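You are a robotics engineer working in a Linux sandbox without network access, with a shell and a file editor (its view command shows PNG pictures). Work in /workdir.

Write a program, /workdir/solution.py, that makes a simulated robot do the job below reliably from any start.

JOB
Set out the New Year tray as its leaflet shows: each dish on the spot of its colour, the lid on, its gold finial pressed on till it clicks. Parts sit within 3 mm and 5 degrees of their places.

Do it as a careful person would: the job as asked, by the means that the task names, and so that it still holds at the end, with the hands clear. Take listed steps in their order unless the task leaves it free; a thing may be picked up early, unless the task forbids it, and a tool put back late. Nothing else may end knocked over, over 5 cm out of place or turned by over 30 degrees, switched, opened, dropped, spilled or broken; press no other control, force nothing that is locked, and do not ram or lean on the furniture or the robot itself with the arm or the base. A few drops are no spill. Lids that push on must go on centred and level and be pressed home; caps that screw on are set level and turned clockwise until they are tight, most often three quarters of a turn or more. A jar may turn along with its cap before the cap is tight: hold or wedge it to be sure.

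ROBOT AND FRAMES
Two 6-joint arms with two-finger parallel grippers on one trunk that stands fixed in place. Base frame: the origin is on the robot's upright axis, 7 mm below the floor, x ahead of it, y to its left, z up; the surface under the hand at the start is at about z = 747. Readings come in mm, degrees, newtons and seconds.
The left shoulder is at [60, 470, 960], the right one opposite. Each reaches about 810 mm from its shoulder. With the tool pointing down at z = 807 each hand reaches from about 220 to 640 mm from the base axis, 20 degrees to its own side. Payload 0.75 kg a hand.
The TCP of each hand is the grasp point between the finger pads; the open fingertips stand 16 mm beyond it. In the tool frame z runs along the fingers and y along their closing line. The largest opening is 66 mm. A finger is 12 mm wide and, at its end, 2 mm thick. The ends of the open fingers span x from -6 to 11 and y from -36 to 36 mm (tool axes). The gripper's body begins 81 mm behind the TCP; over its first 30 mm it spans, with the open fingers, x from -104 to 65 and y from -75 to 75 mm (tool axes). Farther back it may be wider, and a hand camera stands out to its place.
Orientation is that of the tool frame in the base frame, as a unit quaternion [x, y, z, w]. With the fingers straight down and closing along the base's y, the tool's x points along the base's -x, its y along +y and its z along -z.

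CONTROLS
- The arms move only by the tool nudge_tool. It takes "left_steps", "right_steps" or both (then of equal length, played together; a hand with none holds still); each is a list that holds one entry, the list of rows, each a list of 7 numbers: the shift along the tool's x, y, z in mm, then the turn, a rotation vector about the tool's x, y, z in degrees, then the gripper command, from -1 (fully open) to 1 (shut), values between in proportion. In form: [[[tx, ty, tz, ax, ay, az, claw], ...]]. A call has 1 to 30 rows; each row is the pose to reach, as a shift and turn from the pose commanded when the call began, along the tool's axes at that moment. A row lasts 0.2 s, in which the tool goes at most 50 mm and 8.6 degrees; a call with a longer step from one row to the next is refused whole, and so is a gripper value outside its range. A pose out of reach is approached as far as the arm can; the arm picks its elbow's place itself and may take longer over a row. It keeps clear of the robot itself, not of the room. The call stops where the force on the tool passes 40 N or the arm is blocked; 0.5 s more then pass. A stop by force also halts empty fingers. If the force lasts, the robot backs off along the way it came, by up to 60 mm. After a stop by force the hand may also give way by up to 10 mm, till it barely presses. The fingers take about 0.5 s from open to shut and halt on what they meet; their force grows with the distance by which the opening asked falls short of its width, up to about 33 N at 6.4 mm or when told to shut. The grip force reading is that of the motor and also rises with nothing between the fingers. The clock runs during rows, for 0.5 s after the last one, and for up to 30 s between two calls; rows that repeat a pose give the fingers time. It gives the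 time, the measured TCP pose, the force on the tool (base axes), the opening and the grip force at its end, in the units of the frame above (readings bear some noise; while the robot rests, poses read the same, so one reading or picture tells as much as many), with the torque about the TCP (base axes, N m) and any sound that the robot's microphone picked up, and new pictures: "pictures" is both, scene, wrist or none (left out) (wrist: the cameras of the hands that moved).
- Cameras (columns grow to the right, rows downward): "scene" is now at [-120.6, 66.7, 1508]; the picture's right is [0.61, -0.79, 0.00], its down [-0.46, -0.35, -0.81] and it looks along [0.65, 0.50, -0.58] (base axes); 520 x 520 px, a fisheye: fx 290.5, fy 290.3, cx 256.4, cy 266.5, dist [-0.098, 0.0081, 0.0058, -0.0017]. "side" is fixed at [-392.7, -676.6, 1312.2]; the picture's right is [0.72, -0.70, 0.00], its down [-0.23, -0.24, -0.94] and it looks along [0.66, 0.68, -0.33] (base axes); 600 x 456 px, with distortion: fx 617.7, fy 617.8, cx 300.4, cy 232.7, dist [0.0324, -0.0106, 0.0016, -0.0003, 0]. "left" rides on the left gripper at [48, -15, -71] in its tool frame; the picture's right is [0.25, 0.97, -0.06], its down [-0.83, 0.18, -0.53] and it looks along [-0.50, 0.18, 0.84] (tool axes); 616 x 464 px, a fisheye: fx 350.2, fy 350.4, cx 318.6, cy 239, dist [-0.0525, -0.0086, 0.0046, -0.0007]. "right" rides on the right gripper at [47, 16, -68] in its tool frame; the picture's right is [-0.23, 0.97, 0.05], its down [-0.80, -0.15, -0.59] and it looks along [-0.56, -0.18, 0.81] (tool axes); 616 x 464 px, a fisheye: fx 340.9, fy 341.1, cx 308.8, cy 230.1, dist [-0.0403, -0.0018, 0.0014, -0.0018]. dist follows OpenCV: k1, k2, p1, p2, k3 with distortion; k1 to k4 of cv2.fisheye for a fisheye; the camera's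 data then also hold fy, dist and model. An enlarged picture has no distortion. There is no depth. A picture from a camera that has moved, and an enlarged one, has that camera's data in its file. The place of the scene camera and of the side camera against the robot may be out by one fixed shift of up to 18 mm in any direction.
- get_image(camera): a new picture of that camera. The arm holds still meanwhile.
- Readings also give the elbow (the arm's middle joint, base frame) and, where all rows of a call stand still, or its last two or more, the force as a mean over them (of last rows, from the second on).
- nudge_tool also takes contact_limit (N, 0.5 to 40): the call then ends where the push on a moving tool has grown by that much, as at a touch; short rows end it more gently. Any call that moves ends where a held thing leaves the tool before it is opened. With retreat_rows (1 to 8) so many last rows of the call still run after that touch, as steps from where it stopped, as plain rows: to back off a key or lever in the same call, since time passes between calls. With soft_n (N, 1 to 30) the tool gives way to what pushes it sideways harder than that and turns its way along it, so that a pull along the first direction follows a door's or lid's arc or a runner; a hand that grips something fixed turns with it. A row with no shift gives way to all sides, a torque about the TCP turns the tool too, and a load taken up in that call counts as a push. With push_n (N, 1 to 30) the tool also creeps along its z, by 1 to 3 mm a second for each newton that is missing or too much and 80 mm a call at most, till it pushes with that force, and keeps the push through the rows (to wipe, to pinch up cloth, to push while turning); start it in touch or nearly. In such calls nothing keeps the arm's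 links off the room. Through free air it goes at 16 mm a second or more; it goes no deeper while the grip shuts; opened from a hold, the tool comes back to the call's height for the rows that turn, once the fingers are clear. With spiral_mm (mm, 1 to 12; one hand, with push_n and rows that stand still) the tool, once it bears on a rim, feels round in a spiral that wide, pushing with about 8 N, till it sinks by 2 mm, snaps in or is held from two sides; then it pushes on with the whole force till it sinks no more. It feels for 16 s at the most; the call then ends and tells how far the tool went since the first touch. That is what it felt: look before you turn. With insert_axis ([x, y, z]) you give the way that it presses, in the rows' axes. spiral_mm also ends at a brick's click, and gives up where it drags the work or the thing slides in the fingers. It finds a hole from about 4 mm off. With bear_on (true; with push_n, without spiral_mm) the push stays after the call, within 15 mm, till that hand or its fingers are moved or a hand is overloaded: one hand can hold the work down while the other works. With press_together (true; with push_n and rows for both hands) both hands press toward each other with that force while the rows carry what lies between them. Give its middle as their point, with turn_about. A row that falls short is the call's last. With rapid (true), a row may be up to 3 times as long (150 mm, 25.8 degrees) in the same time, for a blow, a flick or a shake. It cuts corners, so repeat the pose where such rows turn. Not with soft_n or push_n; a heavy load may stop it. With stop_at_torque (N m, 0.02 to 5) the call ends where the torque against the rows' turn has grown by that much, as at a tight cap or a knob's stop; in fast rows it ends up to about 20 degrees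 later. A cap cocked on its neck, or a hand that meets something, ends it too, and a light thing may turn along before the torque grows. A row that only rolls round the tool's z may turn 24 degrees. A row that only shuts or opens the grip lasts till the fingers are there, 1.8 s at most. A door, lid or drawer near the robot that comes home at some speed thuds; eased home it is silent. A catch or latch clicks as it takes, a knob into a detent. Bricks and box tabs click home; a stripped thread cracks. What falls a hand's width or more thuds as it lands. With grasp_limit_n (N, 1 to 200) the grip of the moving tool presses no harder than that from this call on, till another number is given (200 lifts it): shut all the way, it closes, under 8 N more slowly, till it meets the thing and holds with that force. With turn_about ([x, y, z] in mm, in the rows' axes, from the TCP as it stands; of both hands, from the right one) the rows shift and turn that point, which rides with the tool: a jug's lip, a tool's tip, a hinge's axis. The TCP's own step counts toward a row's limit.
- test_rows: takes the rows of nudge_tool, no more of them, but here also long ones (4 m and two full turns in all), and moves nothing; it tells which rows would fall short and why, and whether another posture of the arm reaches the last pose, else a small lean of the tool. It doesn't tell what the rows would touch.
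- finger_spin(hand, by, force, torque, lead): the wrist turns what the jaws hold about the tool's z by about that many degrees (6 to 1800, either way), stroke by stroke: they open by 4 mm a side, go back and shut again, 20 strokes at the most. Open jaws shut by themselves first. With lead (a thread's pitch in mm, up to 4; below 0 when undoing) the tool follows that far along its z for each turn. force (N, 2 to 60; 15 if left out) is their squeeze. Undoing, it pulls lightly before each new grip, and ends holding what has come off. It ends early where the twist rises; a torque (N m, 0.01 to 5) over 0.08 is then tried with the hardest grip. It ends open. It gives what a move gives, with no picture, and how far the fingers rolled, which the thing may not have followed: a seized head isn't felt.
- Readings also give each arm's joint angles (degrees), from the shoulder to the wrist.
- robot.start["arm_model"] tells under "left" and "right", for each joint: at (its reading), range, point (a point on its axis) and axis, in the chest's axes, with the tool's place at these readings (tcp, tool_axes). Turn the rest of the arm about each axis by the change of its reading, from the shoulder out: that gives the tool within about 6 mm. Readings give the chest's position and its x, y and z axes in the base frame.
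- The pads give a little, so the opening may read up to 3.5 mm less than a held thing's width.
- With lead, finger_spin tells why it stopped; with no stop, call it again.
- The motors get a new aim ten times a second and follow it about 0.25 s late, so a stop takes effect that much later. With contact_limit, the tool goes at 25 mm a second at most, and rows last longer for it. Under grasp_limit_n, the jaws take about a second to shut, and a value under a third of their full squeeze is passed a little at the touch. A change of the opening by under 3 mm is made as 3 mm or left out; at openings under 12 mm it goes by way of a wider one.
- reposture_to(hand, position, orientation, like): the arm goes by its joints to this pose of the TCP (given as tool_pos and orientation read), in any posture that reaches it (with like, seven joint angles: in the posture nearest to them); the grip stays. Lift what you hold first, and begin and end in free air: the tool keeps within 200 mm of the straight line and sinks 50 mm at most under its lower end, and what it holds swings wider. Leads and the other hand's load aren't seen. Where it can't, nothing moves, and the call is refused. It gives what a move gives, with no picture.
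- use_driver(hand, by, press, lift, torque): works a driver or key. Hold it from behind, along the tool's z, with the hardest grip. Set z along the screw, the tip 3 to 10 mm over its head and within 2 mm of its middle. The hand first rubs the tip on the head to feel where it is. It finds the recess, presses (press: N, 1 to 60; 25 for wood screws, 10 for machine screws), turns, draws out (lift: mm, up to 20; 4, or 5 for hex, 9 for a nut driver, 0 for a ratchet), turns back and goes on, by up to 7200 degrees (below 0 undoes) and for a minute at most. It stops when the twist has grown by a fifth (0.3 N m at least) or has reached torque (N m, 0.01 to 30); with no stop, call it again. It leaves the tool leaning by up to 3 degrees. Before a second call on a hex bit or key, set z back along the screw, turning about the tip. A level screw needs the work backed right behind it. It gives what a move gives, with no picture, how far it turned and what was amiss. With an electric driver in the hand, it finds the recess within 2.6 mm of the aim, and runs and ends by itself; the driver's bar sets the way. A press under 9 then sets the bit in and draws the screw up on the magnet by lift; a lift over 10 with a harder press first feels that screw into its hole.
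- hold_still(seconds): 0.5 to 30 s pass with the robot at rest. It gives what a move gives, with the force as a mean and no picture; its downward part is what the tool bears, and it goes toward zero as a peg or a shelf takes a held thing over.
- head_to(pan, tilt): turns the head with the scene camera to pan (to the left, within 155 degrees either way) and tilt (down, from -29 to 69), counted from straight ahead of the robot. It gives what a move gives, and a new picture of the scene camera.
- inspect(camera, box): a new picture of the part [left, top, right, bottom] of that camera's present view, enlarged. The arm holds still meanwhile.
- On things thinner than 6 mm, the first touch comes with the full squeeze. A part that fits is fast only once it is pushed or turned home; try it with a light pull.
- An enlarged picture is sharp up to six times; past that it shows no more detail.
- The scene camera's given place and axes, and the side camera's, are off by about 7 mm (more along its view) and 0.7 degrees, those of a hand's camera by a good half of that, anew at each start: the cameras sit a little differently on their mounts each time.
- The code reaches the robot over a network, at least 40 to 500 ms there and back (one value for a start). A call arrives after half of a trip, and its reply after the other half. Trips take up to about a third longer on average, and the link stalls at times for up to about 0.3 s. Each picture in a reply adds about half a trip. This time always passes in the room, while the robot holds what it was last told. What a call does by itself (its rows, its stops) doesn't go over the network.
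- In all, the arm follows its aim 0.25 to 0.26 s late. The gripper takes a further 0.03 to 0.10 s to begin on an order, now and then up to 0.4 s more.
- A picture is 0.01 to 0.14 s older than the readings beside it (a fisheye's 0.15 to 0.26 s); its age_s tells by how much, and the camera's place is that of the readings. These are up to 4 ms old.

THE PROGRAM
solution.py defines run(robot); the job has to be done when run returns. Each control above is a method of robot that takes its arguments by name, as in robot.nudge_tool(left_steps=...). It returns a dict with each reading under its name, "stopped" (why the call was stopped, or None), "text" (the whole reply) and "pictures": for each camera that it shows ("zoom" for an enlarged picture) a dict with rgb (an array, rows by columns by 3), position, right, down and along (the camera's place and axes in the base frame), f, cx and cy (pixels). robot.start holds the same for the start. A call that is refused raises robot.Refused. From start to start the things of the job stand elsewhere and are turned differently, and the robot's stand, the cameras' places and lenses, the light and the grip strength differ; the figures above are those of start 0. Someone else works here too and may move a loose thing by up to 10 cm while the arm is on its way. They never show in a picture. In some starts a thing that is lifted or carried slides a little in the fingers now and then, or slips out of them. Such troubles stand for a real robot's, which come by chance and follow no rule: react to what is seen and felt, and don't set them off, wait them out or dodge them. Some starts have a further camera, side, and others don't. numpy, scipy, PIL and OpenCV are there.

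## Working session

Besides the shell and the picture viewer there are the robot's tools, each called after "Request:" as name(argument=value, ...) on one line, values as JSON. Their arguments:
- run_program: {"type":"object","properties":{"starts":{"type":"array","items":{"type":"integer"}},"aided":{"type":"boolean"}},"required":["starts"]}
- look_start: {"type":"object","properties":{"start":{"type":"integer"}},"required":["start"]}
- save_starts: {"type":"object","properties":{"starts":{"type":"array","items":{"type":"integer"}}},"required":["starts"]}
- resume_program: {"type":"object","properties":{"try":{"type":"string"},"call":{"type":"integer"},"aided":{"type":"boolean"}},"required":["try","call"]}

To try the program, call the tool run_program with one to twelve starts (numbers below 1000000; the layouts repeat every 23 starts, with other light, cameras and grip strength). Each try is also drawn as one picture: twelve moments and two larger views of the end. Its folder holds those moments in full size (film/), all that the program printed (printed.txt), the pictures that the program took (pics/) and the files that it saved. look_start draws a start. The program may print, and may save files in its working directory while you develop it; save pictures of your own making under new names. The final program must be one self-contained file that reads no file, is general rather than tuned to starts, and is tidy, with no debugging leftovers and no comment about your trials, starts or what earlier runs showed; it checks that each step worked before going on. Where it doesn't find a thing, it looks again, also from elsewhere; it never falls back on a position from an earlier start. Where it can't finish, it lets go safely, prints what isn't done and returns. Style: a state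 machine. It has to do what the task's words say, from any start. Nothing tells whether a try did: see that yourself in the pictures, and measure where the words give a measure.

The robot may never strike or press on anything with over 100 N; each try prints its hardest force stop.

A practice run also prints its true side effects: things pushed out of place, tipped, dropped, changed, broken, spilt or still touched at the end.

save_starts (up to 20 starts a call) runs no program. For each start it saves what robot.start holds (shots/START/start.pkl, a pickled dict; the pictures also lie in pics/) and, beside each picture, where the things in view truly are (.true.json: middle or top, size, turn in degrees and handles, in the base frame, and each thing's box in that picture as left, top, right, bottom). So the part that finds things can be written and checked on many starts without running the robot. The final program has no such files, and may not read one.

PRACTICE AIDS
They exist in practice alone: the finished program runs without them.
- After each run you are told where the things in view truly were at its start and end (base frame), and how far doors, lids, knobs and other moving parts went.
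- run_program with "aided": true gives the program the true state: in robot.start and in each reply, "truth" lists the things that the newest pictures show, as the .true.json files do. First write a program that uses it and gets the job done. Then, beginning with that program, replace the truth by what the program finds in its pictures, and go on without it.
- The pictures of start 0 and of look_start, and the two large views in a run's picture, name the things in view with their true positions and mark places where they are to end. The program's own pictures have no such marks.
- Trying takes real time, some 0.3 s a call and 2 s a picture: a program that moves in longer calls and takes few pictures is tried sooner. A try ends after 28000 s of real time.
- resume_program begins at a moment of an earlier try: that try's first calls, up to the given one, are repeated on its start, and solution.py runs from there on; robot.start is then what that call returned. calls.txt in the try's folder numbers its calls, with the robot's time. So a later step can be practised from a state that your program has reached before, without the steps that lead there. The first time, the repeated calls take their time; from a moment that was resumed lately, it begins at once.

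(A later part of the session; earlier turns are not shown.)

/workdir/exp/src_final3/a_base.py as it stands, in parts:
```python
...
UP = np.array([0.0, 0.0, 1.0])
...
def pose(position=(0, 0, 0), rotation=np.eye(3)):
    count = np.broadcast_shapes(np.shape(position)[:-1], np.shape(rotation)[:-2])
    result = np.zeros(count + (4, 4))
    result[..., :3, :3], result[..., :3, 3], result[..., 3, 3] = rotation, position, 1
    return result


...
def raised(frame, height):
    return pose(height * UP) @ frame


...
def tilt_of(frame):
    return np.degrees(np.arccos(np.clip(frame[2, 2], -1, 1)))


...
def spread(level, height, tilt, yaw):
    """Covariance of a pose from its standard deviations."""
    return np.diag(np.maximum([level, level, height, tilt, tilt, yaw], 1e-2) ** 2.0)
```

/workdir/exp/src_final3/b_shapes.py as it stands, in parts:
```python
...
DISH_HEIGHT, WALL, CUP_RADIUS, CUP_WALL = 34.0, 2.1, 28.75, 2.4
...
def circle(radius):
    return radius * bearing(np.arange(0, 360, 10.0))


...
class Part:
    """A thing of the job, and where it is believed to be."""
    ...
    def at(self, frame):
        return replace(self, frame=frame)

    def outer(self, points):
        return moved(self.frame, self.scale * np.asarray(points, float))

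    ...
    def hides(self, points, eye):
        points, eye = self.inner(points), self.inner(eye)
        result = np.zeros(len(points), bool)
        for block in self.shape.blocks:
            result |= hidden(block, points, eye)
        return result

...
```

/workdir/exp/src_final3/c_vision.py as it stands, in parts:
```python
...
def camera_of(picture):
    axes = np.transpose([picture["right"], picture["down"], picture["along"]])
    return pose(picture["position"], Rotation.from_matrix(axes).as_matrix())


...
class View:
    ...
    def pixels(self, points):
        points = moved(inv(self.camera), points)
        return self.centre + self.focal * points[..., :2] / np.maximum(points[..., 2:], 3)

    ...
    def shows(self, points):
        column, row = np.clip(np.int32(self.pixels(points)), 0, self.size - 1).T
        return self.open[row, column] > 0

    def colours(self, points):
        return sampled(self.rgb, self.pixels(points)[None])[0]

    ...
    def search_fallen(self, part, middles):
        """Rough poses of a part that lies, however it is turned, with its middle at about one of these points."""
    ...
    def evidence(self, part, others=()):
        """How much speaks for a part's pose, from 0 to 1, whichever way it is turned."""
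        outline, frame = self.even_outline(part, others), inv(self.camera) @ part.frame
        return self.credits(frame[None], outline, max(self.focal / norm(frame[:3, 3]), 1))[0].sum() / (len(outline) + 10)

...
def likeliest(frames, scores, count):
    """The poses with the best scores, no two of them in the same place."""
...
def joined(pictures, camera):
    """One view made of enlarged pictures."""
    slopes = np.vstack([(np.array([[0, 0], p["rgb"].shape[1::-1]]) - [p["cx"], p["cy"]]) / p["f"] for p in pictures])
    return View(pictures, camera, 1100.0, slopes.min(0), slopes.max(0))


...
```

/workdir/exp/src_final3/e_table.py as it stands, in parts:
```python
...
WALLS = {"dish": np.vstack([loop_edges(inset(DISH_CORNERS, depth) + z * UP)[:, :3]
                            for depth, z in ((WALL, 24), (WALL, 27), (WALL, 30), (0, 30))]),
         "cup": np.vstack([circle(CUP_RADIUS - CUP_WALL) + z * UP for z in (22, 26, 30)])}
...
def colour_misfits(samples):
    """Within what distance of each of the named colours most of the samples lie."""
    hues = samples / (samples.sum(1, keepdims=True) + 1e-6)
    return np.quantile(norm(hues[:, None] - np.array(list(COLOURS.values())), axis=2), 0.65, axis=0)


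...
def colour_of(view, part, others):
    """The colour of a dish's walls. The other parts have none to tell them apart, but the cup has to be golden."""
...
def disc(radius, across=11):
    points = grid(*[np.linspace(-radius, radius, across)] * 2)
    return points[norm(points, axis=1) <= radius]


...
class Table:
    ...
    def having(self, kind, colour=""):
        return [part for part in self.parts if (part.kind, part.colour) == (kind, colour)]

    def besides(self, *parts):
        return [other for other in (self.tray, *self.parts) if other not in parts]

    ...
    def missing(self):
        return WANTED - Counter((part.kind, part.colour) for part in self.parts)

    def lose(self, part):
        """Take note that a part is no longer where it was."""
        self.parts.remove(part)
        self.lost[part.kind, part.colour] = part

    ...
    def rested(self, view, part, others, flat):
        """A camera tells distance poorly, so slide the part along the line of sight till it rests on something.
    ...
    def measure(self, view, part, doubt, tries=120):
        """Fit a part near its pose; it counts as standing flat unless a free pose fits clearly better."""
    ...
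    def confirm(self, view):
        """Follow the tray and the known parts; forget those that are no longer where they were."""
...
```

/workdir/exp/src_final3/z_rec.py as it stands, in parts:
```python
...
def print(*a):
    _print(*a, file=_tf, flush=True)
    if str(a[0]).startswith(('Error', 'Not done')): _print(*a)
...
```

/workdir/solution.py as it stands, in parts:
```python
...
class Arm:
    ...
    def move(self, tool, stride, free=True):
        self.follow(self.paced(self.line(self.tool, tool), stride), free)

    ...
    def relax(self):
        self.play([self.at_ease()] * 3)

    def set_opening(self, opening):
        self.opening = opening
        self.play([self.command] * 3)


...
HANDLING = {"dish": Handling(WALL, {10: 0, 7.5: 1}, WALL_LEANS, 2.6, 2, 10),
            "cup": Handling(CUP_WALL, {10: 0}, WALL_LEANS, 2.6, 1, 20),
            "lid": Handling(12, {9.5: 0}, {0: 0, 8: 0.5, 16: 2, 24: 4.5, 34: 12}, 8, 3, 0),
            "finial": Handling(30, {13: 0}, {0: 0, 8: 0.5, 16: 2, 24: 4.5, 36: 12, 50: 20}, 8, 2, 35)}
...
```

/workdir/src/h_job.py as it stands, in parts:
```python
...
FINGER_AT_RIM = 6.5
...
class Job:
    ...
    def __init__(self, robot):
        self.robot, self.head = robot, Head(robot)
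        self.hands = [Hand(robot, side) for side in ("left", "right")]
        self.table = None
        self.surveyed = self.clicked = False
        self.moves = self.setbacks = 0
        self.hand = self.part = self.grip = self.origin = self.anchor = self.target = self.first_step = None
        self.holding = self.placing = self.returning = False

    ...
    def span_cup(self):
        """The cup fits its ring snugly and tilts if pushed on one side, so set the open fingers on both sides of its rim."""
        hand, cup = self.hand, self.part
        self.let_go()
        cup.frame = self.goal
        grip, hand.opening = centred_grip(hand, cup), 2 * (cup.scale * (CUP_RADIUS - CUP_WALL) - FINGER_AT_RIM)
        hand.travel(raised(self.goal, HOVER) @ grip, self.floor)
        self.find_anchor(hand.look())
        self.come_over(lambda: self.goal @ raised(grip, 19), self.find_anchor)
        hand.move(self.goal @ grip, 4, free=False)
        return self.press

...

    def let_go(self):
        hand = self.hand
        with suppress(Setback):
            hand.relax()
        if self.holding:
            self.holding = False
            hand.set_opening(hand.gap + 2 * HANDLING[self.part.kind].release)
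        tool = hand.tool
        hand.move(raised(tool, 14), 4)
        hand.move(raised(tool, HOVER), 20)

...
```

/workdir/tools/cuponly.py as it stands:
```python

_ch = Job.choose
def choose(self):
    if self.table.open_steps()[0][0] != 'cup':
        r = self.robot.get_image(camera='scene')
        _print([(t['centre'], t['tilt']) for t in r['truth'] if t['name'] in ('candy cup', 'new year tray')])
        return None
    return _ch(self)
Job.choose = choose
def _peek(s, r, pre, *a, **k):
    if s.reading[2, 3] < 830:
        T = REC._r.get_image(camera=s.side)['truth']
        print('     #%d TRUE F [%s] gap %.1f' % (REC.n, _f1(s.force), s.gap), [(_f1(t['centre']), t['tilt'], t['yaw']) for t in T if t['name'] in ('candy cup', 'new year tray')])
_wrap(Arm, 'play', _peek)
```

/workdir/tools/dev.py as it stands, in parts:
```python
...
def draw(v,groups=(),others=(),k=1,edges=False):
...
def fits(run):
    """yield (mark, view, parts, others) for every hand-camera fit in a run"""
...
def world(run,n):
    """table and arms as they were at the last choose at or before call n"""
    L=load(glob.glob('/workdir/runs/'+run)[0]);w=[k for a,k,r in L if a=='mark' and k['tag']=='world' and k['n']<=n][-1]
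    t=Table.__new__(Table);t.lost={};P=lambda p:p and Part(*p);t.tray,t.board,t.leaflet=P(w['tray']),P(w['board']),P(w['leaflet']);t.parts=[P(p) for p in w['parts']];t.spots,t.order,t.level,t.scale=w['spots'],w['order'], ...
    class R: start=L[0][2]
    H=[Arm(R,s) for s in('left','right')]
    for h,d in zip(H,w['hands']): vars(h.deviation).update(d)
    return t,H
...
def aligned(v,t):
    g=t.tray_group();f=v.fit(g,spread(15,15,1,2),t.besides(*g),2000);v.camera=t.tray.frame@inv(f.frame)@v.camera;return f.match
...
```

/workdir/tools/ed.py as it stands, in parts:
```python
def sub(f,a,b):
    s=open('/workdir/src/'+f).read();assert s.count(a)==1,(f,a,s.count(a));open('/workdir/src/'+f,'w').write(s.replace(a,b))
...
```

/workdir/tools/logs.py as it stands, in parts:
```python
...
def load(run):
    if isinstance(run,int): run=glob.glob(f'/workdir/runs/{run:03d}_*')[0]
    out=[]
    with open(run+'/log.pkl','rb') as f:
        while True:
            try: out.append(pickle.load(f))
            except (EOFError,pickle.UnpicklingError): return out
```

```bash
cd /workdir && for f in tools/inject.py tools/inject2.py tools/inject3.py tools/mkdrops.py tools/fl.py tools/replay.py tools/sum.sh tools/seg.sh tools/logs.py; do echo "#### $f"; cat $f; done; ls exp/drops | head -50 | tr '\n' ' '
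```

```text
#### tools/inject.py

# ======== dev: let parts go on the way, to practise the recovery
_rng = None; _dropped = Counter()
_carry = Job.carry
def carry(self):
    global _rng
    _rng = _rng or np.random.default_rng(int(10 * self.robot.start['left_tool_pos'][0]) + SEED)
    key = (self.part.kind, self.part.colour)
    if not self.placing or self.returning or _dropped[key] >= DROPS.get(self.part.kind, 0): return _carry(self)
    if _rng.random() > DROPS[self.part.kind]:
        _dropped[key] += 1; return _carry(self)
    hand = self.hand; follow = hand.follow; d = _rng.uniform(*RANGE)
    def cut(path, free=True):
        P = np.array([hand.linkage.tool(j)[:2, 3] for j in path]); left = norm(P - P[-1], axis=1)
        if left[0] < 15: return follow(path, free)
        _dropped[key] += 1
        k = max(int((left > d).sum()), 2); follow(path[:k], free)
        hand.opening = hand.gap + 8; follow(path[k - 1:k + 1], free); hand.set_opening(0)
        raise Setback('INJECTED drop of the %s %.0f mm short' % (self.part, left[min(k, len(left) - 1)]))
    hand.follow = cut
    try: return _carry(self)
    finally: del hand.follow
Job.carry = carry
#### tools/inject2.py

# ======== dev: lay dishes on their side, to practise the recovery
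_rng = None; _dropped = Counter()
_carry = Job.carry
def carry(self):
    global _rng
    _rng = _rng or np.random.default_rng(int(10 * self.robot.start['left_tool_pos'][0]) + SEED)
    key = (self.part.kind, self.part.colour); hand, part = self.hand, self.part
    if self.returning or _dropped[key] or key not in KEYS: return _carry(self)
    part.frame = hand.tool @ inv(self.grip); opts = []
    for k in (0, 5, 0, 5, 2, 3):
        n = wall_normals(DISH_CORNERS)[k]
        for yaw in range(0, 360, 30):
            F = upright(part.frame[:3, 3], yaw) @ pose(rotation=turn(78 * np.cross(UP, n)))
            F = raised(F, self.table.level + 4 - part.at(F).hull()[:, 2].min())
            T = F @ self.grip; c, spin = reach_costs(hand, T[None])
            if np.isfinite(c[0]) and T[2, 2] < -0.15 and abs(spin[0] - hand.joints[5]) < 120 and room_for(T[None], 12, self.table.obstacles(part))[0] > 2: opts.append((c[0] + 3 * _rng.random(), T))
    if not opts: return _carry(self)
    _dropped[key] += 1; T = min(opts, key=lambda o: o[0])[1]
    hand.move(raised(hand.tool, 100), 10); hand.follow(hand.paced(list(np.linspace(hand.joints, hand.posture(raised(T, 70)), 10)), 10)); hand.move(T, 6)
    hand.set_opening(14); hand.move(T @ pose([0, 0, -40]), 6); hand.move(raised(hand.tool, 80), 10)
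    self.holding = False; part.frame = T @ inv(self.grip); self.table.lose(part); self.setbacks = 0
    raise Setback('INJECTED drop of the %s on its side' % part)
Job.carry = carry
#### tools/inject3.py

# ======== dev: at which force does a part go fast?
_lower = Job.lower
def lower(self):
    nxt = _lower(self); hand = self.hand
    if not self.placing or self.part.kind == 'finial': return nxt
    out = []
    for level in (0, 3, 6, 9, 13, 18, 25):
        for _ in range(12):
            if not level or hand.force[2] >= level: break
            hand.bear_down(2)
        F = hand.force.copy(); hand.relax(); low = hand.tool
        hand.move(raised(low, 8), 2, free=False); high = self.watch()[1]
        out.append('%.0f(%.0f)>%.1f/%.0f' % (F[2], norm(F[:2]), high, hand.force[2]))
        if high < 1.8:
            hand.relax()
            if level: break
        else: hand.move(raised(self.goal, -0.3) @ self.grip, 3, free=False)
    _print(str(self.part)[:6], ' '.join(out))
    return self.release
Job.lower = lower
#### tools/mkdrops.py
"""mkdrops.py NNN...: the first overview after each slip or drop -> /workdir/exp/drops/*.pkl"""
exec(open('/workdir/tools/dev.py').read())
import re,os;os.makedirs('/workdir/exp/drops',exist_ok=True)
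for d in sorted(sum((glob.glob('/workdir/runs/'+a+'*') for a in sys.argv[1:]),[])):
    N=[]
    for l in open(d+'/trace.txt'):
        m=re.match(r' +[#\[](\d+) ',l);n=int(m[1]) if m else n
        if l.startswith('Setback') and ('INJECTED' in l or 'held thing left' in l): N.append(n)
    if not N: continue
    L=load(d);n=0;P=[];T={};due=None
    for a,k,r in L[1:]:
        if a=='mark':
            if k['tag']=='world': w=k
            if k['tag']=='follow' and not due: side=k['side']
            if k['tag']=='state' and k['name']=='recover' and N and k['n']>=N[0]: due=dict(n=N.pop(0),part=k['part'],world=w,at=np.array(last[side+'_tool_pos']))
            if k['tag']=='look' and due and 'look' not in due: due.update(look=k,hand_picture=pic['pictures'][k['side']])
            if k['tag']=='overview' and due:
                pickle.dump(dict(due,pictures=P[-6:],camera=k['camera'],truth=list(T.values()),start={x:y for x,y in L[0][2].items() if x!='pictures'}),open('/workdir/exp/drops/%s_%d.pkl'%(d[14:].replace('_start','_'),due['n']),'wb'));due=None
            continue
        n+=1
        if a=='get_image': pic=r
        if a=='nudge_tool': last=r
        if a=='inspect': P.append(r['pictures']['zoom']);T.update({(t['name'],round(t['centre'][0]),round(t['centre'][1])):t for t in r.get('truth') or []})
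        else: P=[];T={}
#### tools/fl.py
exec(open('/workdir/tools/dev.py').read())
L=load(sys.argv[1]);a,b=map(int,sys.argv[2:4])
for i,(n,k,r) in enumerate(L):
    if n=='mark' and k['tag']=='follow' and a<=k['n']<=b:
        q0,c0=k['before'];print(k['n'],k['rows'],'want',k['goal']-q0,'miss',k['joints']-k['goal'],'lag',k['command']-k['joints'],'F',L[i-1][2][k['side']+'_force'])
#### tools/replay.py
"""replay.py run [ncalls]: feed the logged replies to the present sources; time and memory between calls"""
exec(open('/workdir/tools/dev.py').read())
import resource,tracemalloc
f=open(glob.glob('/workdir/runs/'+sys.argv[1])[0]+'/log.pkl','rb');N=int((sys.argv+[1e9])[2])
def nxt():
    while True:
        a=pickle.load(f)
        if a[0]!='mark': return a
class R:
    class Refused(Exception): pass
    start=nxt()[2];n=0;t=time.process_time()
    def __getattr__(s,name):
        def call(**kw):
            R.n+=1;dt=time.process_time()-R.t;pk=tracemalloc.get_traced_memory()[1]/1e6;tracemalloc.reset_peak()
            if dt>1.5 or pk>200: print(R.n,name,'%.1fs'%dt,'peak %.0f MB'%pk,'rss %.0f'%(resource.getrusage(0).ru_maxrss/1e3),flush=True)
            if R.n>N: sys.exit()
            a=nxt();assert a[0]==name,(R.n,a[0],name);R.t=time.process_time();return a[2]
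        return call
tracemalloc.start()
run(R())
#### tools/sum.sh
#!/bin/sh
for d in /workdir/runs/$1_*; do echo "== ${d##*/}: $(tail -1 $d/trace.txt | cut -c1-30) moves $(grep -c MOVE $d/trace.txt) snap $(grep -c 'heard: snap' $d/trace.txt) thud $(grep -c 'heard: thud' $d/trace.txt)"; grep -E '^(Setback|Cannot|Error|While)' $d/trace.txt | sed -E 's/the \w+ arm stopped.*held thing left.*/SLIP/' | cut -c1-120 | head -10; done
#### tools/seg.sh
#!/bin/sh
# seg.sh run a b [exclude]
awk -v a=$2 -v b=$3 '{if(match($0,/[#\[][0-9]+ /)&&RSTART<8){n=substr($0,RSTART+1,RLENGTH-2)+0}} n>=a&&n<=b' /workdir/runs/$1/trace.txt | grep -vE "${4:-zzzz}" | sed 's/^ *//; s/ moved .*//' | cut -c1-${5:-125}
#### tools/logs.py
import pickle,glob
def load(run):
    if isinstance(run,int): run=glob.glob(f'/workdir/runs/{run:03d}_*')[0]
    out=[]
    with open(run+'/log.pkl','rb') as f:
        while True:
            try: out.append(pickle.load(f))
            except (EOFError,pickle.UnpicklingError): return out
022_9_510.pkl 022_9_563.pkl 022_9_86.pkl 023_13_149.pkl 023_18_293.pkl 025_21_201.pkl 025_21_32.pkl 025_21_634.pkl 025_21_78.pkl 025_35_32.pkl 025_35_77.pkl 025_37_221.pkl 025_37_32.pkl 025_37_341.pkl 025_37_79.pkl 025_3_101.pkl 025_3_171.pkl 025_3_244.pkl 025_3_34.pkl 025_3_414.pkl 026_10_110.pkl 026_10_196.pkl 026_5_119.pkl 026_6_401.pkl 026_6_71.pkl 027_13_222.pkl 027_13_33.pkl 027_13_443.pkl 027_13_556.pkl 027_13_81.pkl 027_19_213.pkl 027_19_609.pkl 027_1_103.pkl 027_1_240.pkl 027_1_375.pkl 027_1_57.pkl 027_1_600.pkl 027_1_647.pkl 027_21_32.pkl 027_21_396.pkl 027_21_79.pkl 027_35_136.pkl 027_35_414.pkl 027_35_469.pkl 027_37_209.pkl 027_37_32.pkl 027_37_355.pkl 027_3_132.pkl 027_3_292.pkl 027_3_465.pkl 
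```

```bash
cd /workdir && python - <<'E'
exec(open('tools/ed.py').read())
sub('h_job.py','self.holding = self.placing = self.returning = False','self.holding = self.spanning = self.placing = self.returning = False')
sub('h_job.py','''        hand.move(self.goal @ grip, 4, free=False)
''','''        self.spanning = True
        hand.move(self.goal @ grip, 4, free=False)
''')
sub('h_job.py','''    def let_go(self):
        hand = self.hand
        with suppress(Setback):
            hand.relax()
        if self.holding:
            self.holding = False
            hand.set_opening(hand.gap + 2 * HANDLING[self.part.kind].release)
''','''    def let_go(self):
        """Free the part and draw back. Fingers that span the cup wedge in it, so they have to close."""
        hand = self.hand
        with suppress(Setback):
            hand.relax()
        each = -FINGER_AT_RIM if self.spanning else HANDLING[self.part.kind].release
        self.holding = self.spanning = False
        hand.set_opening(hand.gap + 2 * each)
''')
sub('h_job.py','''                        break
            self.let_go()
''','''                        break
        if self.holding or self.spanning:
            self.let_go()
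''')
E
grep -n "let_go\|self.release" src/h_job.py; cat tools/dev.py; ./build.sh; sed -n 1,9p tools/cuponly.py > tools/cupstop.py; cat tools/cupstop.py >> solution.py
```

```text
216:            height = self.release_height()
227:                return self.regrip if self.placing and kind == "dish" and high > 1.2 else self.release
237:        return self.press if self.has_hold() else self.release
242:        self.let_go()
260:        return self.release
265:        self.let_go()
442:    def let_go(self):
465:            self.let_go()
"""dev: loads the sources into this namespace + drawing helpers"""
import sys,glob,time,pickle; sys.path[:0]=['/workdir/tools']
from logs import load; from mont import mont; from truth import things
for _f in sorted(glob.glob('/workdir/src/[a-y]_*.py')): exec(compile(open(_f).read(),_f,'exec'))
np.set_printoptions(precision=2,suppress=True,linewidth=200)
KIND={'candy cup':('cup',''),'green pea dish':('dish','yellow'),'peanut roll dish':('dish','green'),'roast peanut dish':('dish','white'),'sesame ball dish':('dish','blue'),'window lid':('lid',''),'lid finial':('finial',''),'new year tray':('tray','')}
def true_scale(s): return [t for t in things(s) if t['name']=='new year tray'][0]['size'][0]/216
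def true_parts(T,S):
    return [Part(KIND[t['name']][0],upright(np.array(t['centre'])-UP*S*SHAPES[KIND[t['name']][0]].height/2,t['yaw']),S,KIND[t['name']][1]) for t in T if t['name'] in KIND]
def draw(v,groups=(),others=(),k=1,edges=False):
    im=np.clip(v.rgb[...,::-1],0,255).astype(np.uint8);im[v.open==0]=im[v.open==0]//2+np.uint8([60,0,60])
    im=cv2.resize(im,None,fx=k,fy=k,interpolation=cv2.INTER_CUBIC)
    if edges:
        P=v.edges[0].T[np.unique(v.edges[1])]
        for u in (P+.5)*k: cv2.circle(im,(int(u[0]),int(u[1])),0,(255,255,0),-1)
    for g in groups:
        o=v.outline(g,[p for p in others if p not in g])
        if not len(o): continue
        c,s=v.credits((inv(v.camera)@g[0].frame)[None],o,1.)
        for u,cc,ss in zip((v.pixels(moved(g[0].frame,o[:,:3]))+.5)*k,c[0],s[0]):
            if ss: cv2.circle(im,(int(u[0]),int(u[1])),1,(0,255,0) if cc>.5 else (255,0,255),-1)
    return im
def tagged(L,tag): return [(L[i][1],list(L[i+1][2]['pictures'].values())[0]) for i in range(len(L)) if L[i][0]=='mark' and L[i][1]['tag']==tag]
def true_view(run):
    s=int(run.split('start')[1]);L=load(run);P=[p for _,p in tagged(L,'tile')];v=joined(P,camera_of(P[0]));tray=find_tray(v)
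    TS=true_scale(s);TP=true_parts(things(s),TS);tr=[p for p in TP if p.kind=='tray'][0]
    rel=inv(tray.frame)@v.camera;rel[:3,3]*=TS/tray.scale;k=round((yaw_of(tray.frame)-yaw_of(tr.frame))/45);tray=replace(tray,frame=tr.frame@upright([0,0,0],45*k),scale=TS);v.camera=tray.frame@rel
    return s,L,v,tray,TP,k
def fits(run):
    """yield (mark, view, parts, others) for every hand-camera fit in a run"""
    L=load(run) if isinstance(run,str) else run;pic=None;state=None
    for n,k,r in L:
        if n=='get_image': pic=r
        if n!='mark': continue
        if k['tag']=='state': state=k
        if k['tag']=='look': look=k;cache={}
        if k['tag']=='fit':
            def view(k=k,look=look,pic=pic,cache=cache):
                if not cache:
                    v=cache['v']=hand_view(pic['pictures'][look['side']],look['mount'])
                    for p in finger_pieces(look['gap']): v.blank(p)
                cache['v'].camera=k['camera'];return cache['v']
            yield dict(k,state=state['name'],look=look,truth=pic.get('truth'),fit=Fit(*k['fit'])),view,[Part(*p) for p in k['parts']],[Part(*p) for p in k['others']]
def show(run,calls,out='/tmp/a.png',w=690,cols=2,edges=False):
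    ims={}
    for k,view,parts,others in fits(run):
        if k['n'] in calls:
            v=view();shift(parts,k['fit'].frame);im=draw(v,[parts],others,edges=edges)
            if k['n'] in ims: base=draw(v,edges=edges);m=(im!=base).any(2);ims[k['n']][m]=im[m]
            else: ims[k['n']]=im;cv2.putText(im,'%d %s'%(k['n'],k['state']),(5,20),0,.7,(0,255,255),2)
    mont(list(ims.values()),out,cols,w)
def world(run,n):
    """table and arms as they were at the last choose at or before call n"""
    L=load(glob.glob('/workdir/runs/'+run)[0]);w=[k for a,k,r in L if a=='mark' and k['tag']=='world' and k['n']<=n][-1]
    t=Table.__new__(Table);t.lost={};P=lambda p:p and Part(*p);t.tray,t.board,t.leaflet=P(w['tray']),P(w['board']),P(w['leaflet']);t.parts=[P(p) for p in w['parts']];t.spots,t.order,t.level,t.scale=w['spots'],w['order'],w['level'],t.tray.scale
    class R: start=L[0][2]
    H=[Arm(R,s) for s in('left','right')]
    for h,d in zip(H,w['hands']): vars(h.deviation).update(d)
    return t,H
def overviews(run):
    """(call number, view, truth) of each six-tile overview"""
    L=load(glob.glob('/workdir/runs/'+run)[0]);n=0;P=[];T={}
    for a,k,r in L[1:]:
        if a=='mark': continue
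        n+=1
        if a=='head_to': cam=camera_of(r['pictures']['scene'])
        if a=='inspect':
            P.append(r['pictures']['zoom']);T.update({(t['name'],round(t['centre'][0]),round(t['centre'][1])):t for t in r.get('truth') or []})
            if len(P)==6: yield n,joined(P,cam),list(T.values());P=[];T={}
        else: P=[];T={}
def aligned(v,t):
    g=t.tray_group();f=v.fit(g,spread(15,15,1,2),t.besides(*g),2000);v.camera=t.tray.frame@inv(f.frame)@v.camera;return f.match
def drop(f):
    D=pickle.load(open(f,'rb'));w=D['world'];t=Table.__new__(Table);t.lost={};P=lambda p:p and Part(*p)
    t.tray,t.board,t.leaflet=P(w['tray']),P(w['board']),P(w['leaflet']);t.parts=[P(p) for p in w['parts']];t.spots,t.order,t.level,t.scale=w['spots'],w['order'],w['level'],t.tray.scale
    key=tuple((D['part'].split()[::-1]+[''])[:2]);tr=[x for x in D['truth'] if x['name']=='new year tray'][0];D['off']=t.tray.outer([0,0,11])-tr['centre']
    C=[x for x in D['truth'] if KIND.get(x['name'])==key];D['true']=min(C,key=lambda x:norm(x['centre'][:2]-D['at'][:2]),default=None)
    rest=[x for x in C if x is not D['true']]
    lost=max(t.having(*key),key=lambda p:min([norm(p.frame[:2,3]-x['centre'][:2]) for x in rest],default=0));t.parts.remove(lost)
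    return D,t,joined(D['pictures'],D['camera']),lost
def drop_hand(D):
    k=D['look'];v=hand_view(D['hand_picture'],k['mount'])
    for p in finger_pieces(k['gap']): v.blank(p)
    v.camera=k['tool']@k['mount'];return v
2220 solution.py
```

Request:
run_program(starts=[4009,4013,4002,4003,4006,4010], aided=true)

```text
start 4009: the program ran to its end; ended at 130 s after 79 calls; force stops 0; side effects: none; picture: runs/053_start4009/film.png
truly, at the start (base frame, mm): new year tray middle [485.0, 277.0, 771.0], turned -82.0 degrees; candy cup middle [440.0, -21.0, 777.0], turned -36.0 degrees; peanut roll dish middle [435.0, 83.0, 777.0], turned 85.0 degrees; roast peanut dish middle [331.0, -2.0, 777.0], turned -49.0 degrees; sesame ball dish middle [574.0, 94.0, 777.0], turned -54.0 degrees; green pea dish middle [465.0, -97.0, 777.0], turned 77.0 degrees; peanut roll dish middle [547.0, -119.0, 777.0], turned 12.0 degrees; roast peanut dish middle [345.0, -106.0, 777.0], turned 96.0 degrees; sesame ball dish middle [550.0, -32.0, 777.0], turned 125.0 degrees; green pea dish middle [299.0, 78.0, 777.0], turned 1.0 degrees; window lid middle [499.0, 516.0, 789.0], turned -111.0 degrees; lid finial middle [340.0, 342.0, 775.0], turned 175.0 degrees; new year tray board middle [463.0, 235.0, 754.0], turned -92.0 degrees; new year tray leaflet middle [762.0, 264.0, 880.0], turned -88.0 degrees
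truly, at the end (base frame, mm): new year tray middle [485.0, 277.0, 771.0], turned -82.0 degrees; candy cup middle [486.0, 276.0, 786.0], turned -52.0 degrees; peanut roll dish middle [435.0, 83.0, 777.0], turned 85.0 degrees; roast peanut dish middle [331.0, -2.0, 777.0], turned -49.0 degrees; sesame ball dish middle [574.0, 94.0, 777.0], turned -54.0 degrees; green pea dish middle [465.0, -97.0, 777.0], turned 77.0 degrees; peanut roll dish middle [547.0, -119.0, 777.0], turned 12.0 degrees; roast peanut dish middle [345.0, -106.0, 777.0], turned 96.0 degrees; sesame ball dish middle [550.0, -32.0, 777.0], turned 125.0 degrees; green pea dish middle [299.0, 78.0, 777.0], turned 1.0 degrees; window lid middle [499.0, 516.0, 789.0], turned -111.0 degrees; lid finial middle [340.0, 342.0, 775.0], turned 175.0 degrees; new year tray board middle [463.0, 235.0, 754.0], turned -92.0 degrees; new year tray leaflet middle [762.0, 264.0, 880.0], turned -88.0 degrees
[([485.0, 277.0, 771.0], 0), ([486.0, 276.0, 786.0], 0)]

start 4013: the program ran to its end; ended at 105 s after 63 calls; force stops 0; side effects: none; picture: runs/053_start4013/film.png
truly, at the start (base frame, mm): new year tray middle [467.0, 202.0, 768.0], turned -73.0 degrees; candy cup middle [432.0, -43.0, 774.0], turned 17.0 degrees; peanut roll dish middle [568.0, 21.0, 774.0], turned 115.0 degrees; roast peanut dish middle [537.0, -98.0, 774.0], turned -136.0 degrees; sesame ball dish middle [443.0, -188.0, 774.0], turned 128.0 degrees; green pea dish middle [333.0, 9.0, 774.0], turned -82.0 degrees; peanut roll dish middle [370.0, -208.0, 774.0], turned 3.0 degrees; roast peanut dish middle [577.0, -207.0, 774.0], turned 126.0 degrees; sesame ball dish middle [291.0, 95.0, 774.0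], turned 155.0 degrees; green pea dish middle [332.0, -79.0, 774.0], turned -67.0 degrees; window lid middle [454.0, 496.0, 786.0], turned -120.0 degrees; lid finial middle [294.0, 319.0, 772.0], turned 96.0 degrees; new year tray board middle [448.0, 166.0, 751.0], turned -89.0 degrees; new year tray leaflet middle [734.0, 171.0, 878.0], turned -93.0 degrees
truly, at the end (base frame, mm): new year tray middle [467.0, 202.0, 768.0], turned -73.0 degrees; candy cup middle [468.0, 202.0, 782.0], turned 82.0 degrees; peanut roll dish middle [568.0, 21.0, 774.0], turned 115.0 degrees; roast peanut dish middle [537.0, -98.0, 774.0], turned -136.0 degrees; sesame ball dish middle [443.0, -188.0, 774.0], turned 128.0 degrees; green pea dish middle [333.0, 9.0, 774.0], turned -82.0 degrees; peanut roll dish middle [370.0, -208.0, 774.0], turned 3.0 degrees; roast peanut dish middle [577.0, -207.0, 774.0], turned 126.0 degrees; sesame ball dish middle [291.0, 95.0, 774.0], turned 155.0 degrees; green pea dish middle [332.0, -79.0, 774.0], turned -67.0 degrees; window lid middle [454.0, 496.0, 786.0], turned -120.0 degrees; lid finial middle [294.0, 319.0, 772.0], turned 96.0 degrees; new year tray board middle [448.0, 166.0, 751.0], turned -89.0 degrees; new year tray leaflet middle [734.0, 171.0, 878.0], turned -93.0 degrees
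[([467.0, 202.0, 768.0], 0), ([468.0, 202.0, 782.0], 0)]

start 4002: the program ran to its end; ended at 89 s after 46 calls; force stops 0; side effects: none; picture: runs/053_start4002/film.png
truly, at the start (base frame, mm): new year tray middle [467.0, 334.0, 771.0], turned -75.0 degrees; candy cup middle [489.0, 45.0, 777.0], turned -113.0 degrees; peanut roll dish middle [563.0, 41.0, 777.0], turned 85.0 degrees; roast peanut dish middle [383.0, -67.0, 777.0], turned 148.0 degrees; sesame ball dish middle [634.0, -42.0, 777.0], turned 157.0 degrees; green pea dish middle [487.0, -76.0, 777.0], turned -132.0 degrees; peanut roll dish middle [570.0, 169.0, 777.0], turned -151.0 degrees; roast peanut dish middle [369.0, 130.0, 777.0], turned 4.0 degrees; sesame ball dish middle [472.0, 140.0, 777.0], turned -40.0 degrees; green pea dish middle [386.0, 26.0, 777.0], turned -107.0 degrees; window lid middle [409.0, 628.0, 789.0], turned 156.0 degrees; lid finial middle [299.0, 355.0, 774.0], turned 112.0 degrees; new year tray board middle [451.0, 288.0, 753.0], turned -84.0 degrees; new year tray leaflet middle [742.0, 406.0, 880.0], turned -81.0 degrees
truly, at the end (base frame, mm): new year tray middle [467.0, 334.0, 771.0], turned -75.0 degrees; candy cup middle [467.0, 334.0, 785.0], turned -147.0 degrees; peanut roll dish middle [563.0, 41.0, 777.0], turned 85.0 degrees; roast peanut dish middle [383.0, -67.0, 777.0], turned 148.0 degrees; sesame ball dish middle [634.0, -42.0, 777.0], turned 157.0 degrees; green pea dish middle [487.0, -76.0, 777.0], turned -132.0 degrees; peanut roll dish middle [570.0, 169.0, 777.0], turned -151.0 degrees; roast peanut dish middle [369.0, 130.0, 777.0], turned 4.0 degrees; sesame ball dish middle [472.0, 140.0,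 777.0], turned -40.0 degrees; green pea dish middle [386.0, 26.0, 777.0], turned -107.0 degrees; window lid middle [409.0, 628.0, 789.0], turned 156.0 degrees; lid finial middle [299.0, 355.0, 774.0], turned 112.0 degrees
[([467.0, 334.0, 771.0], 0), ([467.0, 334.0, 785.0], 0)]

start 4003: the program ran to its end; ended at 176 s after 90 calls; force stops 0; side effects: none; picture: runs/053_start4003/film.png
truly, at the start (base frame, mm): new year tray middle [471.0, 164.0, 767.0], turned -80.0 degrees; candy cup middle [450.0, -99.0, 773.0], turned 152.0 degrees; peanut roll dish middle [342.0, -16.0, 773.0], turned 72.0 degrees; roast peanut dish middle [549.0, -117.0, 773.0], turned 134.0 degrees; sesame ball dish middle [415.0, -222.0, 773.0], turned 146.0 degrees; green pea dish middle [473.0, -24.0, 773.0], turned 31.0 degrees; peanut roll dish middle [562.0, -25.0, 773.0], turned 39.0 degrees; roast peanut dish middle [310.0, -221.0, 773.0], turned 2.0 degrees; sesame ball dish middle [563.0, -209.0, 773.0], turned -79.0 degrees; green pea dish middle [346.0, -96.0, 773.0], turned -4.0 degrees; window lid middle [478.0, 417.0, 785.0], turned -164.0 degrees; lid finial middle [307.0, 365.0, 771.0], turned -75.0 degrees; new year tray board middle [464.0, 151.0, 750.0], turned -92.0 degrees
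truly, at the end (base frame, mm): new year tray middle [471.0, 164.0, 767.0], turned -80.0 degrees; candy cup middle [472.0, 164.0, 782.0], turned -173.0 degrees; peanut roll dish middle [342.0, -16.0, 773.0], turned 72.0 degrees; roast peanut dish middle [549.0, -117.0, 773.0], turned 134.0 degrees; sesame ball dish middle [415.0, -222.0, 773.0], turned 146.0 degrees; green pea dish middle [473.0, -24.0, 773.0], turned 31.0 degrees; peanut roll dish middle [562.0, -25.0, 773.0], turned 39.0 degrees; roast peanut dish middle [310.0, -221.0, 773.0], turned 2.0 degrees; sesame ball dish middle [563.0, -209.0, 773.0], turned -79.0 degrees; green pea dish middle [346.0, -96.0, 773.0], turned -4.0 degrees; window lid middle [478.0, 417.0, 785.0], turned -164.0 degrees; lid finial middle [307.0, 365.0, 771.0], turned -75.0 degrees; new year tray board middle [464.0, 151.0, 750.0], turned -92.0 degrees; new year tray leaflet middle [782.0, 214.0, 877.0], turned -87.0 degrees
[([471.0, 164.0, 767.0], 0), ([472.0, 164.0, 782.0], 0)]

start 4006: the program ran to its end; ended at 152 s after 89 calls; force stops 0; side effects: none; picture: runs/053_start4006/film.png
truly, at the start (base frame, mm): new year tray middle [510.0, 216.0, 765.0], turned -82.0 degrees; candy cup middle [485.0, -68.0, 771.0], turned -168.0 degrees; peanut roll dish middle [571.0, 30.0, 771.0], turned -155.0 degrees; roast peanut dish middle [427.0, -164.0, 771.0], turned 125.0 degrees; sesame ball dish middle [332.0, -131.0, 771.0], turned 165.0 degrees; green pea dish middle [589.0, -67.0, 771.0], turned -105.0 degrees; peanut roll dish middle [382.0, 37.0, 771.0], turned 29.0 degrees; roast peanut dish middle [601.0, -166.0, 771.0], turned -34.0 degrees; sesame ball dish middle [373.0,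 -57.0, 771.0], turned -44.0 degrees; green pea dish middle [465.0, 62.0, 771.0], turned -58.0 degrees; window lid middle [509.0, 485.0, 783.0], turned 169.0 degrees; lid finial middle [354.0, 346.0, 769.0], turned 179.0 degrees; new year tray board middle [479.0, 204.0, 748.0], turned -90.0 degrees
truly, at the end (base frame, mm): new year tray middle [510.0, 216.0, 765.0], turned -82.0 degrees; candy cup middle [511.0, 216.0, 779.0], turned -106.0 degrees; peanut roll dish middle [571.0, 30.0, 771.0], turned -155.0 degrees; roast peanut dish middle [427.0, -164.0, 771.0], turned 125.0 degrees; sesame ball dish middle [332.0, -131.0, 771.0], turned 165.0 degrees; green pea dish middle [589.0, -67.0, 771.0], turned -105.0 degrees; peanut roll dish middle [382.0, 37.0, 771.0], turned 29.0 degrees; roast peanut dish middle [601.0, -166.0, 771.0], turned -34.0 degrees; sesame ball dish middle [373.0, -57.0, 771.0], turned -44.0 degrees; green pea dish middle [465.0, 62.0, 771.0], turned -58.0 degrees; window lid middle [509.0, 485.0, 783.0], turned 169.0 degrees; lid finial middle [354.0, 346.0, 769.0], turned 179.0 degrees; new year tray board middle [479.0, 204.0, 748.0], turned -90.0 degrees; new year tray leaflet middle [795.0, 196.0, 875.0], turned -91.0 degrees
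[([510.0, 216.0, 765.0], 0), ([511.0, 216.0, 779.0], 0)]

start 4010: the program ran to its end; ended at 179 s after 101 calls; force stops 0; side effects: none; picture: runs/053_start4010/film.png
truly, at the start (base frame, mm): new year tray middle [525.0, 200.0, 755.0], turned -78.0 degrees; candy cup middle [502.0, -85.0, 761.0], turned 65.0 degrees; peanut roll dish middle [617.0, -108.0, 761.0], turned -154.0 degrees; roast peanut dish middle [488.0, 15.0, 761.0], turned -133.0 degrees; sesame ball dish middle [424.0, -181.0, 761.0], turned -109.0 degrees; green pea dish middle [515.0, -173.0, 761.0], turned -64.0 degrees; peanut roll dish middle [409.0, -67.0, 761.0], turned -134.0 degrees; roast peanut dish middle [692.0, -195.0, 758.0], turned -153.0 degrees; sesame ball dish middle [617.0, 1.0, 761.0], turned -141.0 degrees; green pea dish middle [372.0, 169.0, 761.0], turned -133.0 degrees; window lid middle [556.0, 493.0, 773.0], turned 162.0 degrees; lid finial middle [387.0, 399.0, 759.0], turned -69.0 degrees; new year tray board middle [523.0, 171.0, 738.0], turned -93.0 degrees
truly, at the end (base frame, mm): new year tray middle [525.0, 200.0, 755.0], turned -78.0 degrees; candy cup middle [526.0, 200.0, 769.0], turned 102.0 degrees; peanut roll dish middle [617.0, -108.0, 761.0], turned -154.0 degrees; roast peanut dish middle [488.0, 15.0, 761.0], turned -133.0 degrees; sesame ball dish middle [424.0, -181.0, 761.0], turned -109.0 degrees; green pea dish middle [515.0, -173.0, 761.0], turned -64.0 degrees; peanut roll dish middle [409.0, -67.0, 761.0], turned -134.0 degrees; roast peanut dish middle [692.0, -195.0, 758.0], turned -153.0 degrees; sesame ball dish middle [617.0, 1.0, 761.0], turned -141.0 degrees; green pea dish middle [372.0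, 169.0, 761.0], turned -133.0 degrees; window lid middle [556.0, 493.0, 773.0], turned 162.0 degrees; lid finial middle [387.0, 399.0, 759.0], turned -69.0 degrees; new year tray board middle [523.0, 171.0, 738.0], turned -93.0 degrees; new year tray leaflet middle [841.0, 182.0, 865.0], turned -94.0 degrees
[([525.0, 200.0, 755.0], 0), ([526.0, 200.0, 769.0], 0)]
```

```bash
cd /workdir && export OMP_NUM_THREADS=1 OPENBLAS_NUM_THREADS=1; ls runs/052_start4009/pics | grep png | sed -n 18,48p | tr '\n' ' '; cat runs/052_start4009/pics/072_left.json; echo; cat runs/052_start4009/pics/050_zoom.json; cat runs/053_start4009/trace.txt | head -30 | cut -c1-200
```

```text
036_left.png 041_left.png 050_zoom.png 051_zoom.png 052_zoom.png 053_zoom.png 054_zoom.png 055_zoom.png 056_scene.png 057_zoom.png 058_zoom.png 059_zoom.png 060_zoom.png 061_zoom.png 062_zoom.png 063_scene.png 064_zoom.png 065_zoom.png 066_zoom.png 067_zoom.png 068_zoom.png 069_zoom.png 072_left.png 075_left.png 078_left.png 082_left.png 084_scene.png 085_zoom.png 086_zoom.png 087_zoom.png 088_zoom.png {"position": [355.0, 172.6, 1021.6], "right": [0.5208, 0.853, -0.0346], "down": [0.6716, -0.3845, 0.6334], "along": [0.527, -0.3531, -0.7731], "f": 339.5, "cx": 324.6, "cy": 232.8, "fy": 339.7, "dist": [-0.0639, 0.0057, 0.0052, -0.0011], "model": "fisheye", "age_s": 0.205}
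{"position": [-114.6, 16.3, 1482.1], "right": [0.1742, -0.9847, 0.0], "down": [-0.7544, -0.1334, -0.6427], "along": [0.6329, 0.1119, -0.7661], "f": 931.8, "cx": 18.8, "cy": 79.5, "age_s": 0.215}  #0 prepare
     discover: was missing all now {} 1.0473567417577394
  #23 choose
  MOVE cup by left from [442.7 -18.6 754.9] to [487.3 280.2 763.3] placing True lean 13 site [8.5 27.6 26.5]
  #23 approach
     #27 sight cup ok m0.90 n117 sur [73.8 71.6 -2.3 0.6 0.1 -0.0] moved [73.8 71.2 -1.5 0.3 0.0 0.0]
Setback in approach: the cup has been moved
  #27 recover
  #27 survey
     discover: was missing {} now {} []
  #35 choose
  MOVE cup by left from [516.6 52.6 753.4] to [487.3 280.2 763.3] placing True lean 13 site [-27.6 -8.5 26.5]
  #35 approach
     #38 sight cup ok m0.83 n217 sur [-1.7 -0.2 -0.4 0.2 0.2 0.0] moved [-0.8 -0.2 -0.2 0.1 0.0 -0.0]
  #38 grasp
     #39 settle 1 calls left 0.7 [-0.1 -0.3 -1.5 -0.0 0.3 -0.1]
     #40 sight cup ok m0.80 n178 sur [-0.2 0.4 0.7 -0.4 -0.1 -0.0] moved [-0.1 0.2 0.3 -0.1 -0.0 0.0]
  #42 lift
     #44 held m0.79 n123 change [-1.2 0.1 0.1 0.0 -0.2 1.4] gap 2.9
  #44 carry
     #47 held m0.82 n123 change [-0.2 -0.0 0.2 0.3 -2.0 -0.1] gap 2.9
     #47 sight tray ok m0.90 n249 sur [0.0 1.1 -0.2 0.7 0.1 0.1] moved [0.0 0.1 -0.0 0.0 0.0 -0.0]
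     #47 OFF [1.5 -1.2 37.9 -2.0 0.2 -0.1]
  #47 lower
     #51 settle 4 calls left 2.0 [-1.2 -1.2 -0.6 -0.2 0.4 0.1]
     #52 held m0.83 n123 change [-0.1 0.0 -0.1 0.1 -0.4 -0.1] gap 2.9
     #52 sight tray ok m0.87 n225 sur [0.2 0.1 0.5 0.4 0.0 0.0] moved [0.1 -0.0 0.0 0.0 0.0 0.0]
     #52 OFF [-1.6 -1.5 9.9 -0.6 0.6 0.0]
     #55 settle 3 calls left 0.5 [0.4 -0.3 0.3 -0.1 0.2 0.0]
     #56 held m0.85 n123 change [0.1 0.1 0.1 -0.1 0.2 0.0] gap 2.9
```

```bash
cd /workdir && export OMP_NUM_THREADS=1 OPENBLAS_NUM_THREADS=1; cat > exp/lying.py <<'E'
exec(open('/workdir/tools/dev.py').read())
import json
from PIL import Image
R='/workdir/runs/052_start4009/pics/'
def pic(n):
    d=json.load(open(R+n+'.json'));d['rgb']=np.array(Image.open(R+n+'.png').convert('RGB'));return d
def head(a):
    P=[pic('%03d_zoom'%k) for k in range(a,a+6)];return joined(P,camera_of(P[0]))
def tab():
    t,H=world('053_start4009',23);cup=t.having('cup')[0];cup.frame=pose([460,30,800]);t.lose(cup);return t,cup
E
cat > /tmp/t.py <<'E'
exec(open('/workdir/exp/lying.py').read())
ims=[]
for a in (50,57,64):
    t,cup=tab();v=head(a);print(a,aligned(v,t),t.confirm(v),dict(t.missing()))
    others=t.besides()
    t0=time.time()
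    frames=v.search_fallen(cup,np.r_[cup.frame[:2,3],t.level+35]+np.pad(disc(95,39),((0,0),(0,1))))
    ev=[v.evidence(cup.at(f)) for f in frames];G=[]
    for f in likeliest(frames,ev,4):
        p=t.measure(v,t.rested(v,cup.at(f),others,False),spread(3,5,3,3),60)[1]
        print('  ',p.middle,round(tilt_of(p.frame)),'ev %.2f %.2f'%(v.evidence(cup.at(f)),v.evidence(p,others)),repr(colour_of(v,cup.at(f),[])),repr(colour_of(v,p,others)));G.append(p)
    c=np.int32(v.pixels(np.array([472,54,792.])));im=draw(v,[[G[0]]],others,k=3)
    ims.append(im[3*c[1]-240:3*c[1]+240,3*c[0]-240:3*c[0]+240])
cv2.imwrite('/workdir/exp/m1.png',np.hstack(ims))
E
python /tmp/t.py
```

```text
50 0.8910029119778173 True {('cup', ''): 1}
   [472.79  55.51 789.37] 50 ev 0.84 0.85 'unseen' 'unseen'
   [431.32  68.4  824.29] 74 ev 0.54 0.49 'unseen' 'unseen'
   [439.54  66.61 816.34] 102 ev 0.52 0.50 'unseen' 'unseen'
   [434.42  58.23 824.64] 71 ev 0.48 0.48 'unseen' 'unseen'
57 0.8899234510177474 True {('cup', ''): 1}
   [472.91  55.48 789.36] 50 ev 0.81 0.81 'unseen' 'unseen'
   [435.2   68.43 823.44] 79 ev 0.51 0.53 'unseen' 'unseen'
   [434.73  60.24 824.74] 71 ev 0.47 0.46 'unseen' 'unseen'
   [435.49  68.1  822.61] 101 ev 0.47 0.53 'unseen' 'unseen'
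64 0.8919110131170963 True {('cup', ''): 1}
   [472.8   55.44 789.36] 50 ev 0.84 0.82 'unseen' 'unseen'
   [429.87  66.5  824.52] 73 ev 0.59 0.47 'unseen' 'unseen'
   [431.88  66.32 824.22] 105 ev 0.54 0.48 'unseen' 'unseen'
   [432.56  56.35 824.76] 71 ev 0.50 0.51 'unseen' 'unseen'
```

View /workdir/exp/m1.png

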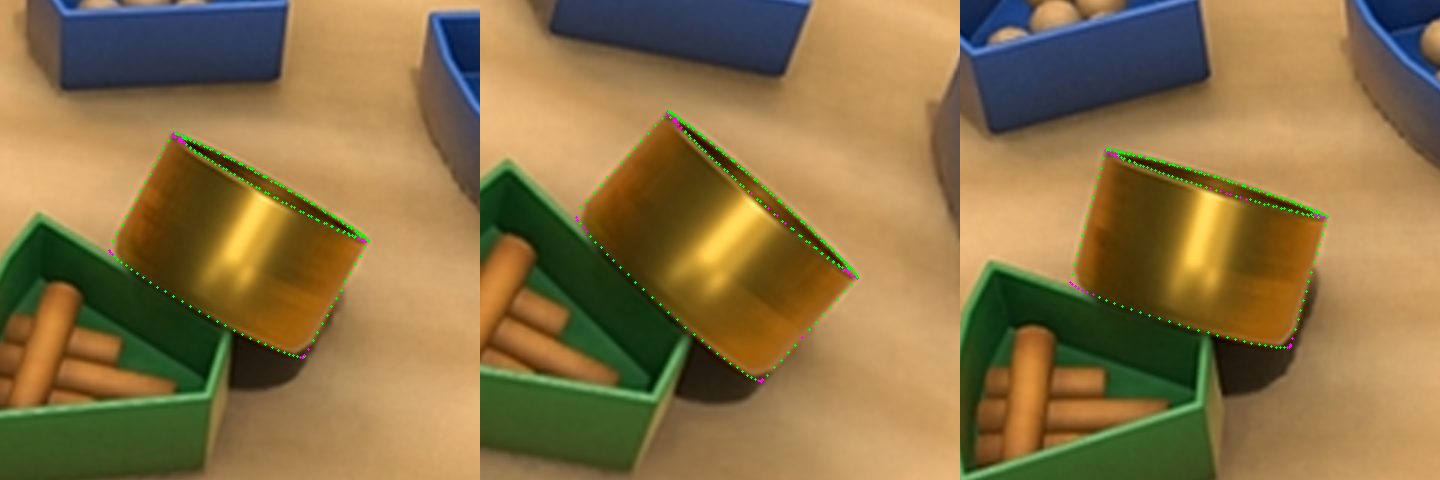

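```bash
cd /workdir && export OMP_NUM_THREADS=1 OPENBLAS_NUM_THREADS=1; ls runs/*/log.pkl | wc -l; cat > /tmp/t.py <<'E'
exec(open('/workdir/tools/dev.py').read())
OUT=np.vstack([circle(CUP_RADIUS)+z*UP for z in (14,22,30)])
def hues(v,p,others,W):
    w=p.outer(W);w=w[v.shows(w)]
    for o in (p,*others): w=w[~o.hides(w,v.camera[:3,3])]
    if len(w)<10: return None
    s=v.colours(w);h=s/(s.sum(1,keepdims=True)+1e-6)
    return colour_misfits(s)[3],np.median(h[:,1]-h[:,2]),np.median(h[:,1])
A={'in':[],'out':[],'ph':[]}
for d in sorted(glob.glob('/workdir/runs/0[345]*/log.pkl')):
    L=[];f=open(d,'rb')
    try:
        while len(L)<260: L.append(pickle.load(f))
    except Exception: pass
    n=m=0
    for k,view,parts,others in fits(L):
        if parts[0].kind=='cup' and k['fit'].match>.65 and len(parts)==1 and k['state'] in('approach','grasp','release'):
            v=view();p=parts[0].at(k['fit'].frame)
            for key,W in(('in',WALLS['cup']),('out',OUT)):
                r=hues(v,p,others,W)
                if r: A[key].append(r)
        if parts[0].kind=='tray' and k['state']=='prepare' and k['fit'].match>.6 and m<2:
            m+=1;v=view();p=Part('cup',raised(k['fit'].frame,8),parts[0].scale);r=hues(v,p,[],WALLS['cup'])
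            if r: A['ph'].append(r)
for k,a in A.items(): print(k,len(a));print(np.quantile(a,[0,.02,.1,.5,.9,.98,1],axis=0).T)
E
python /tmp/t.py
```

```text
40
in 209
[[0.04 0.05 0.06 0.08 0.11 0.13 0.16]
 [0.21 0.22 0.24 0.28 0.34 0.37 0.38]
 [0.34 0.35 0.35 0.37 0.39 0.4  0.41]]
out 182
[[0.05 0.07 0.09 0.14 0.24 0.26 0.31]
 [0.1  0.12 0.17 0.21 0.27 0.3  0.3 ]
 [0.23 0.24 0.29 0.35 0.38 0.39 0.4 ]]
ph 70
[[ 0.22  0.23  0.24  0.26  0.29  0.29  0.29]
 [-0.01 -0.01 -0.    0.02  0.05  0.06  0.07]
 [ 0.21  0.22  0.23  0.27  0.3   0.3   0.3 ]]
```

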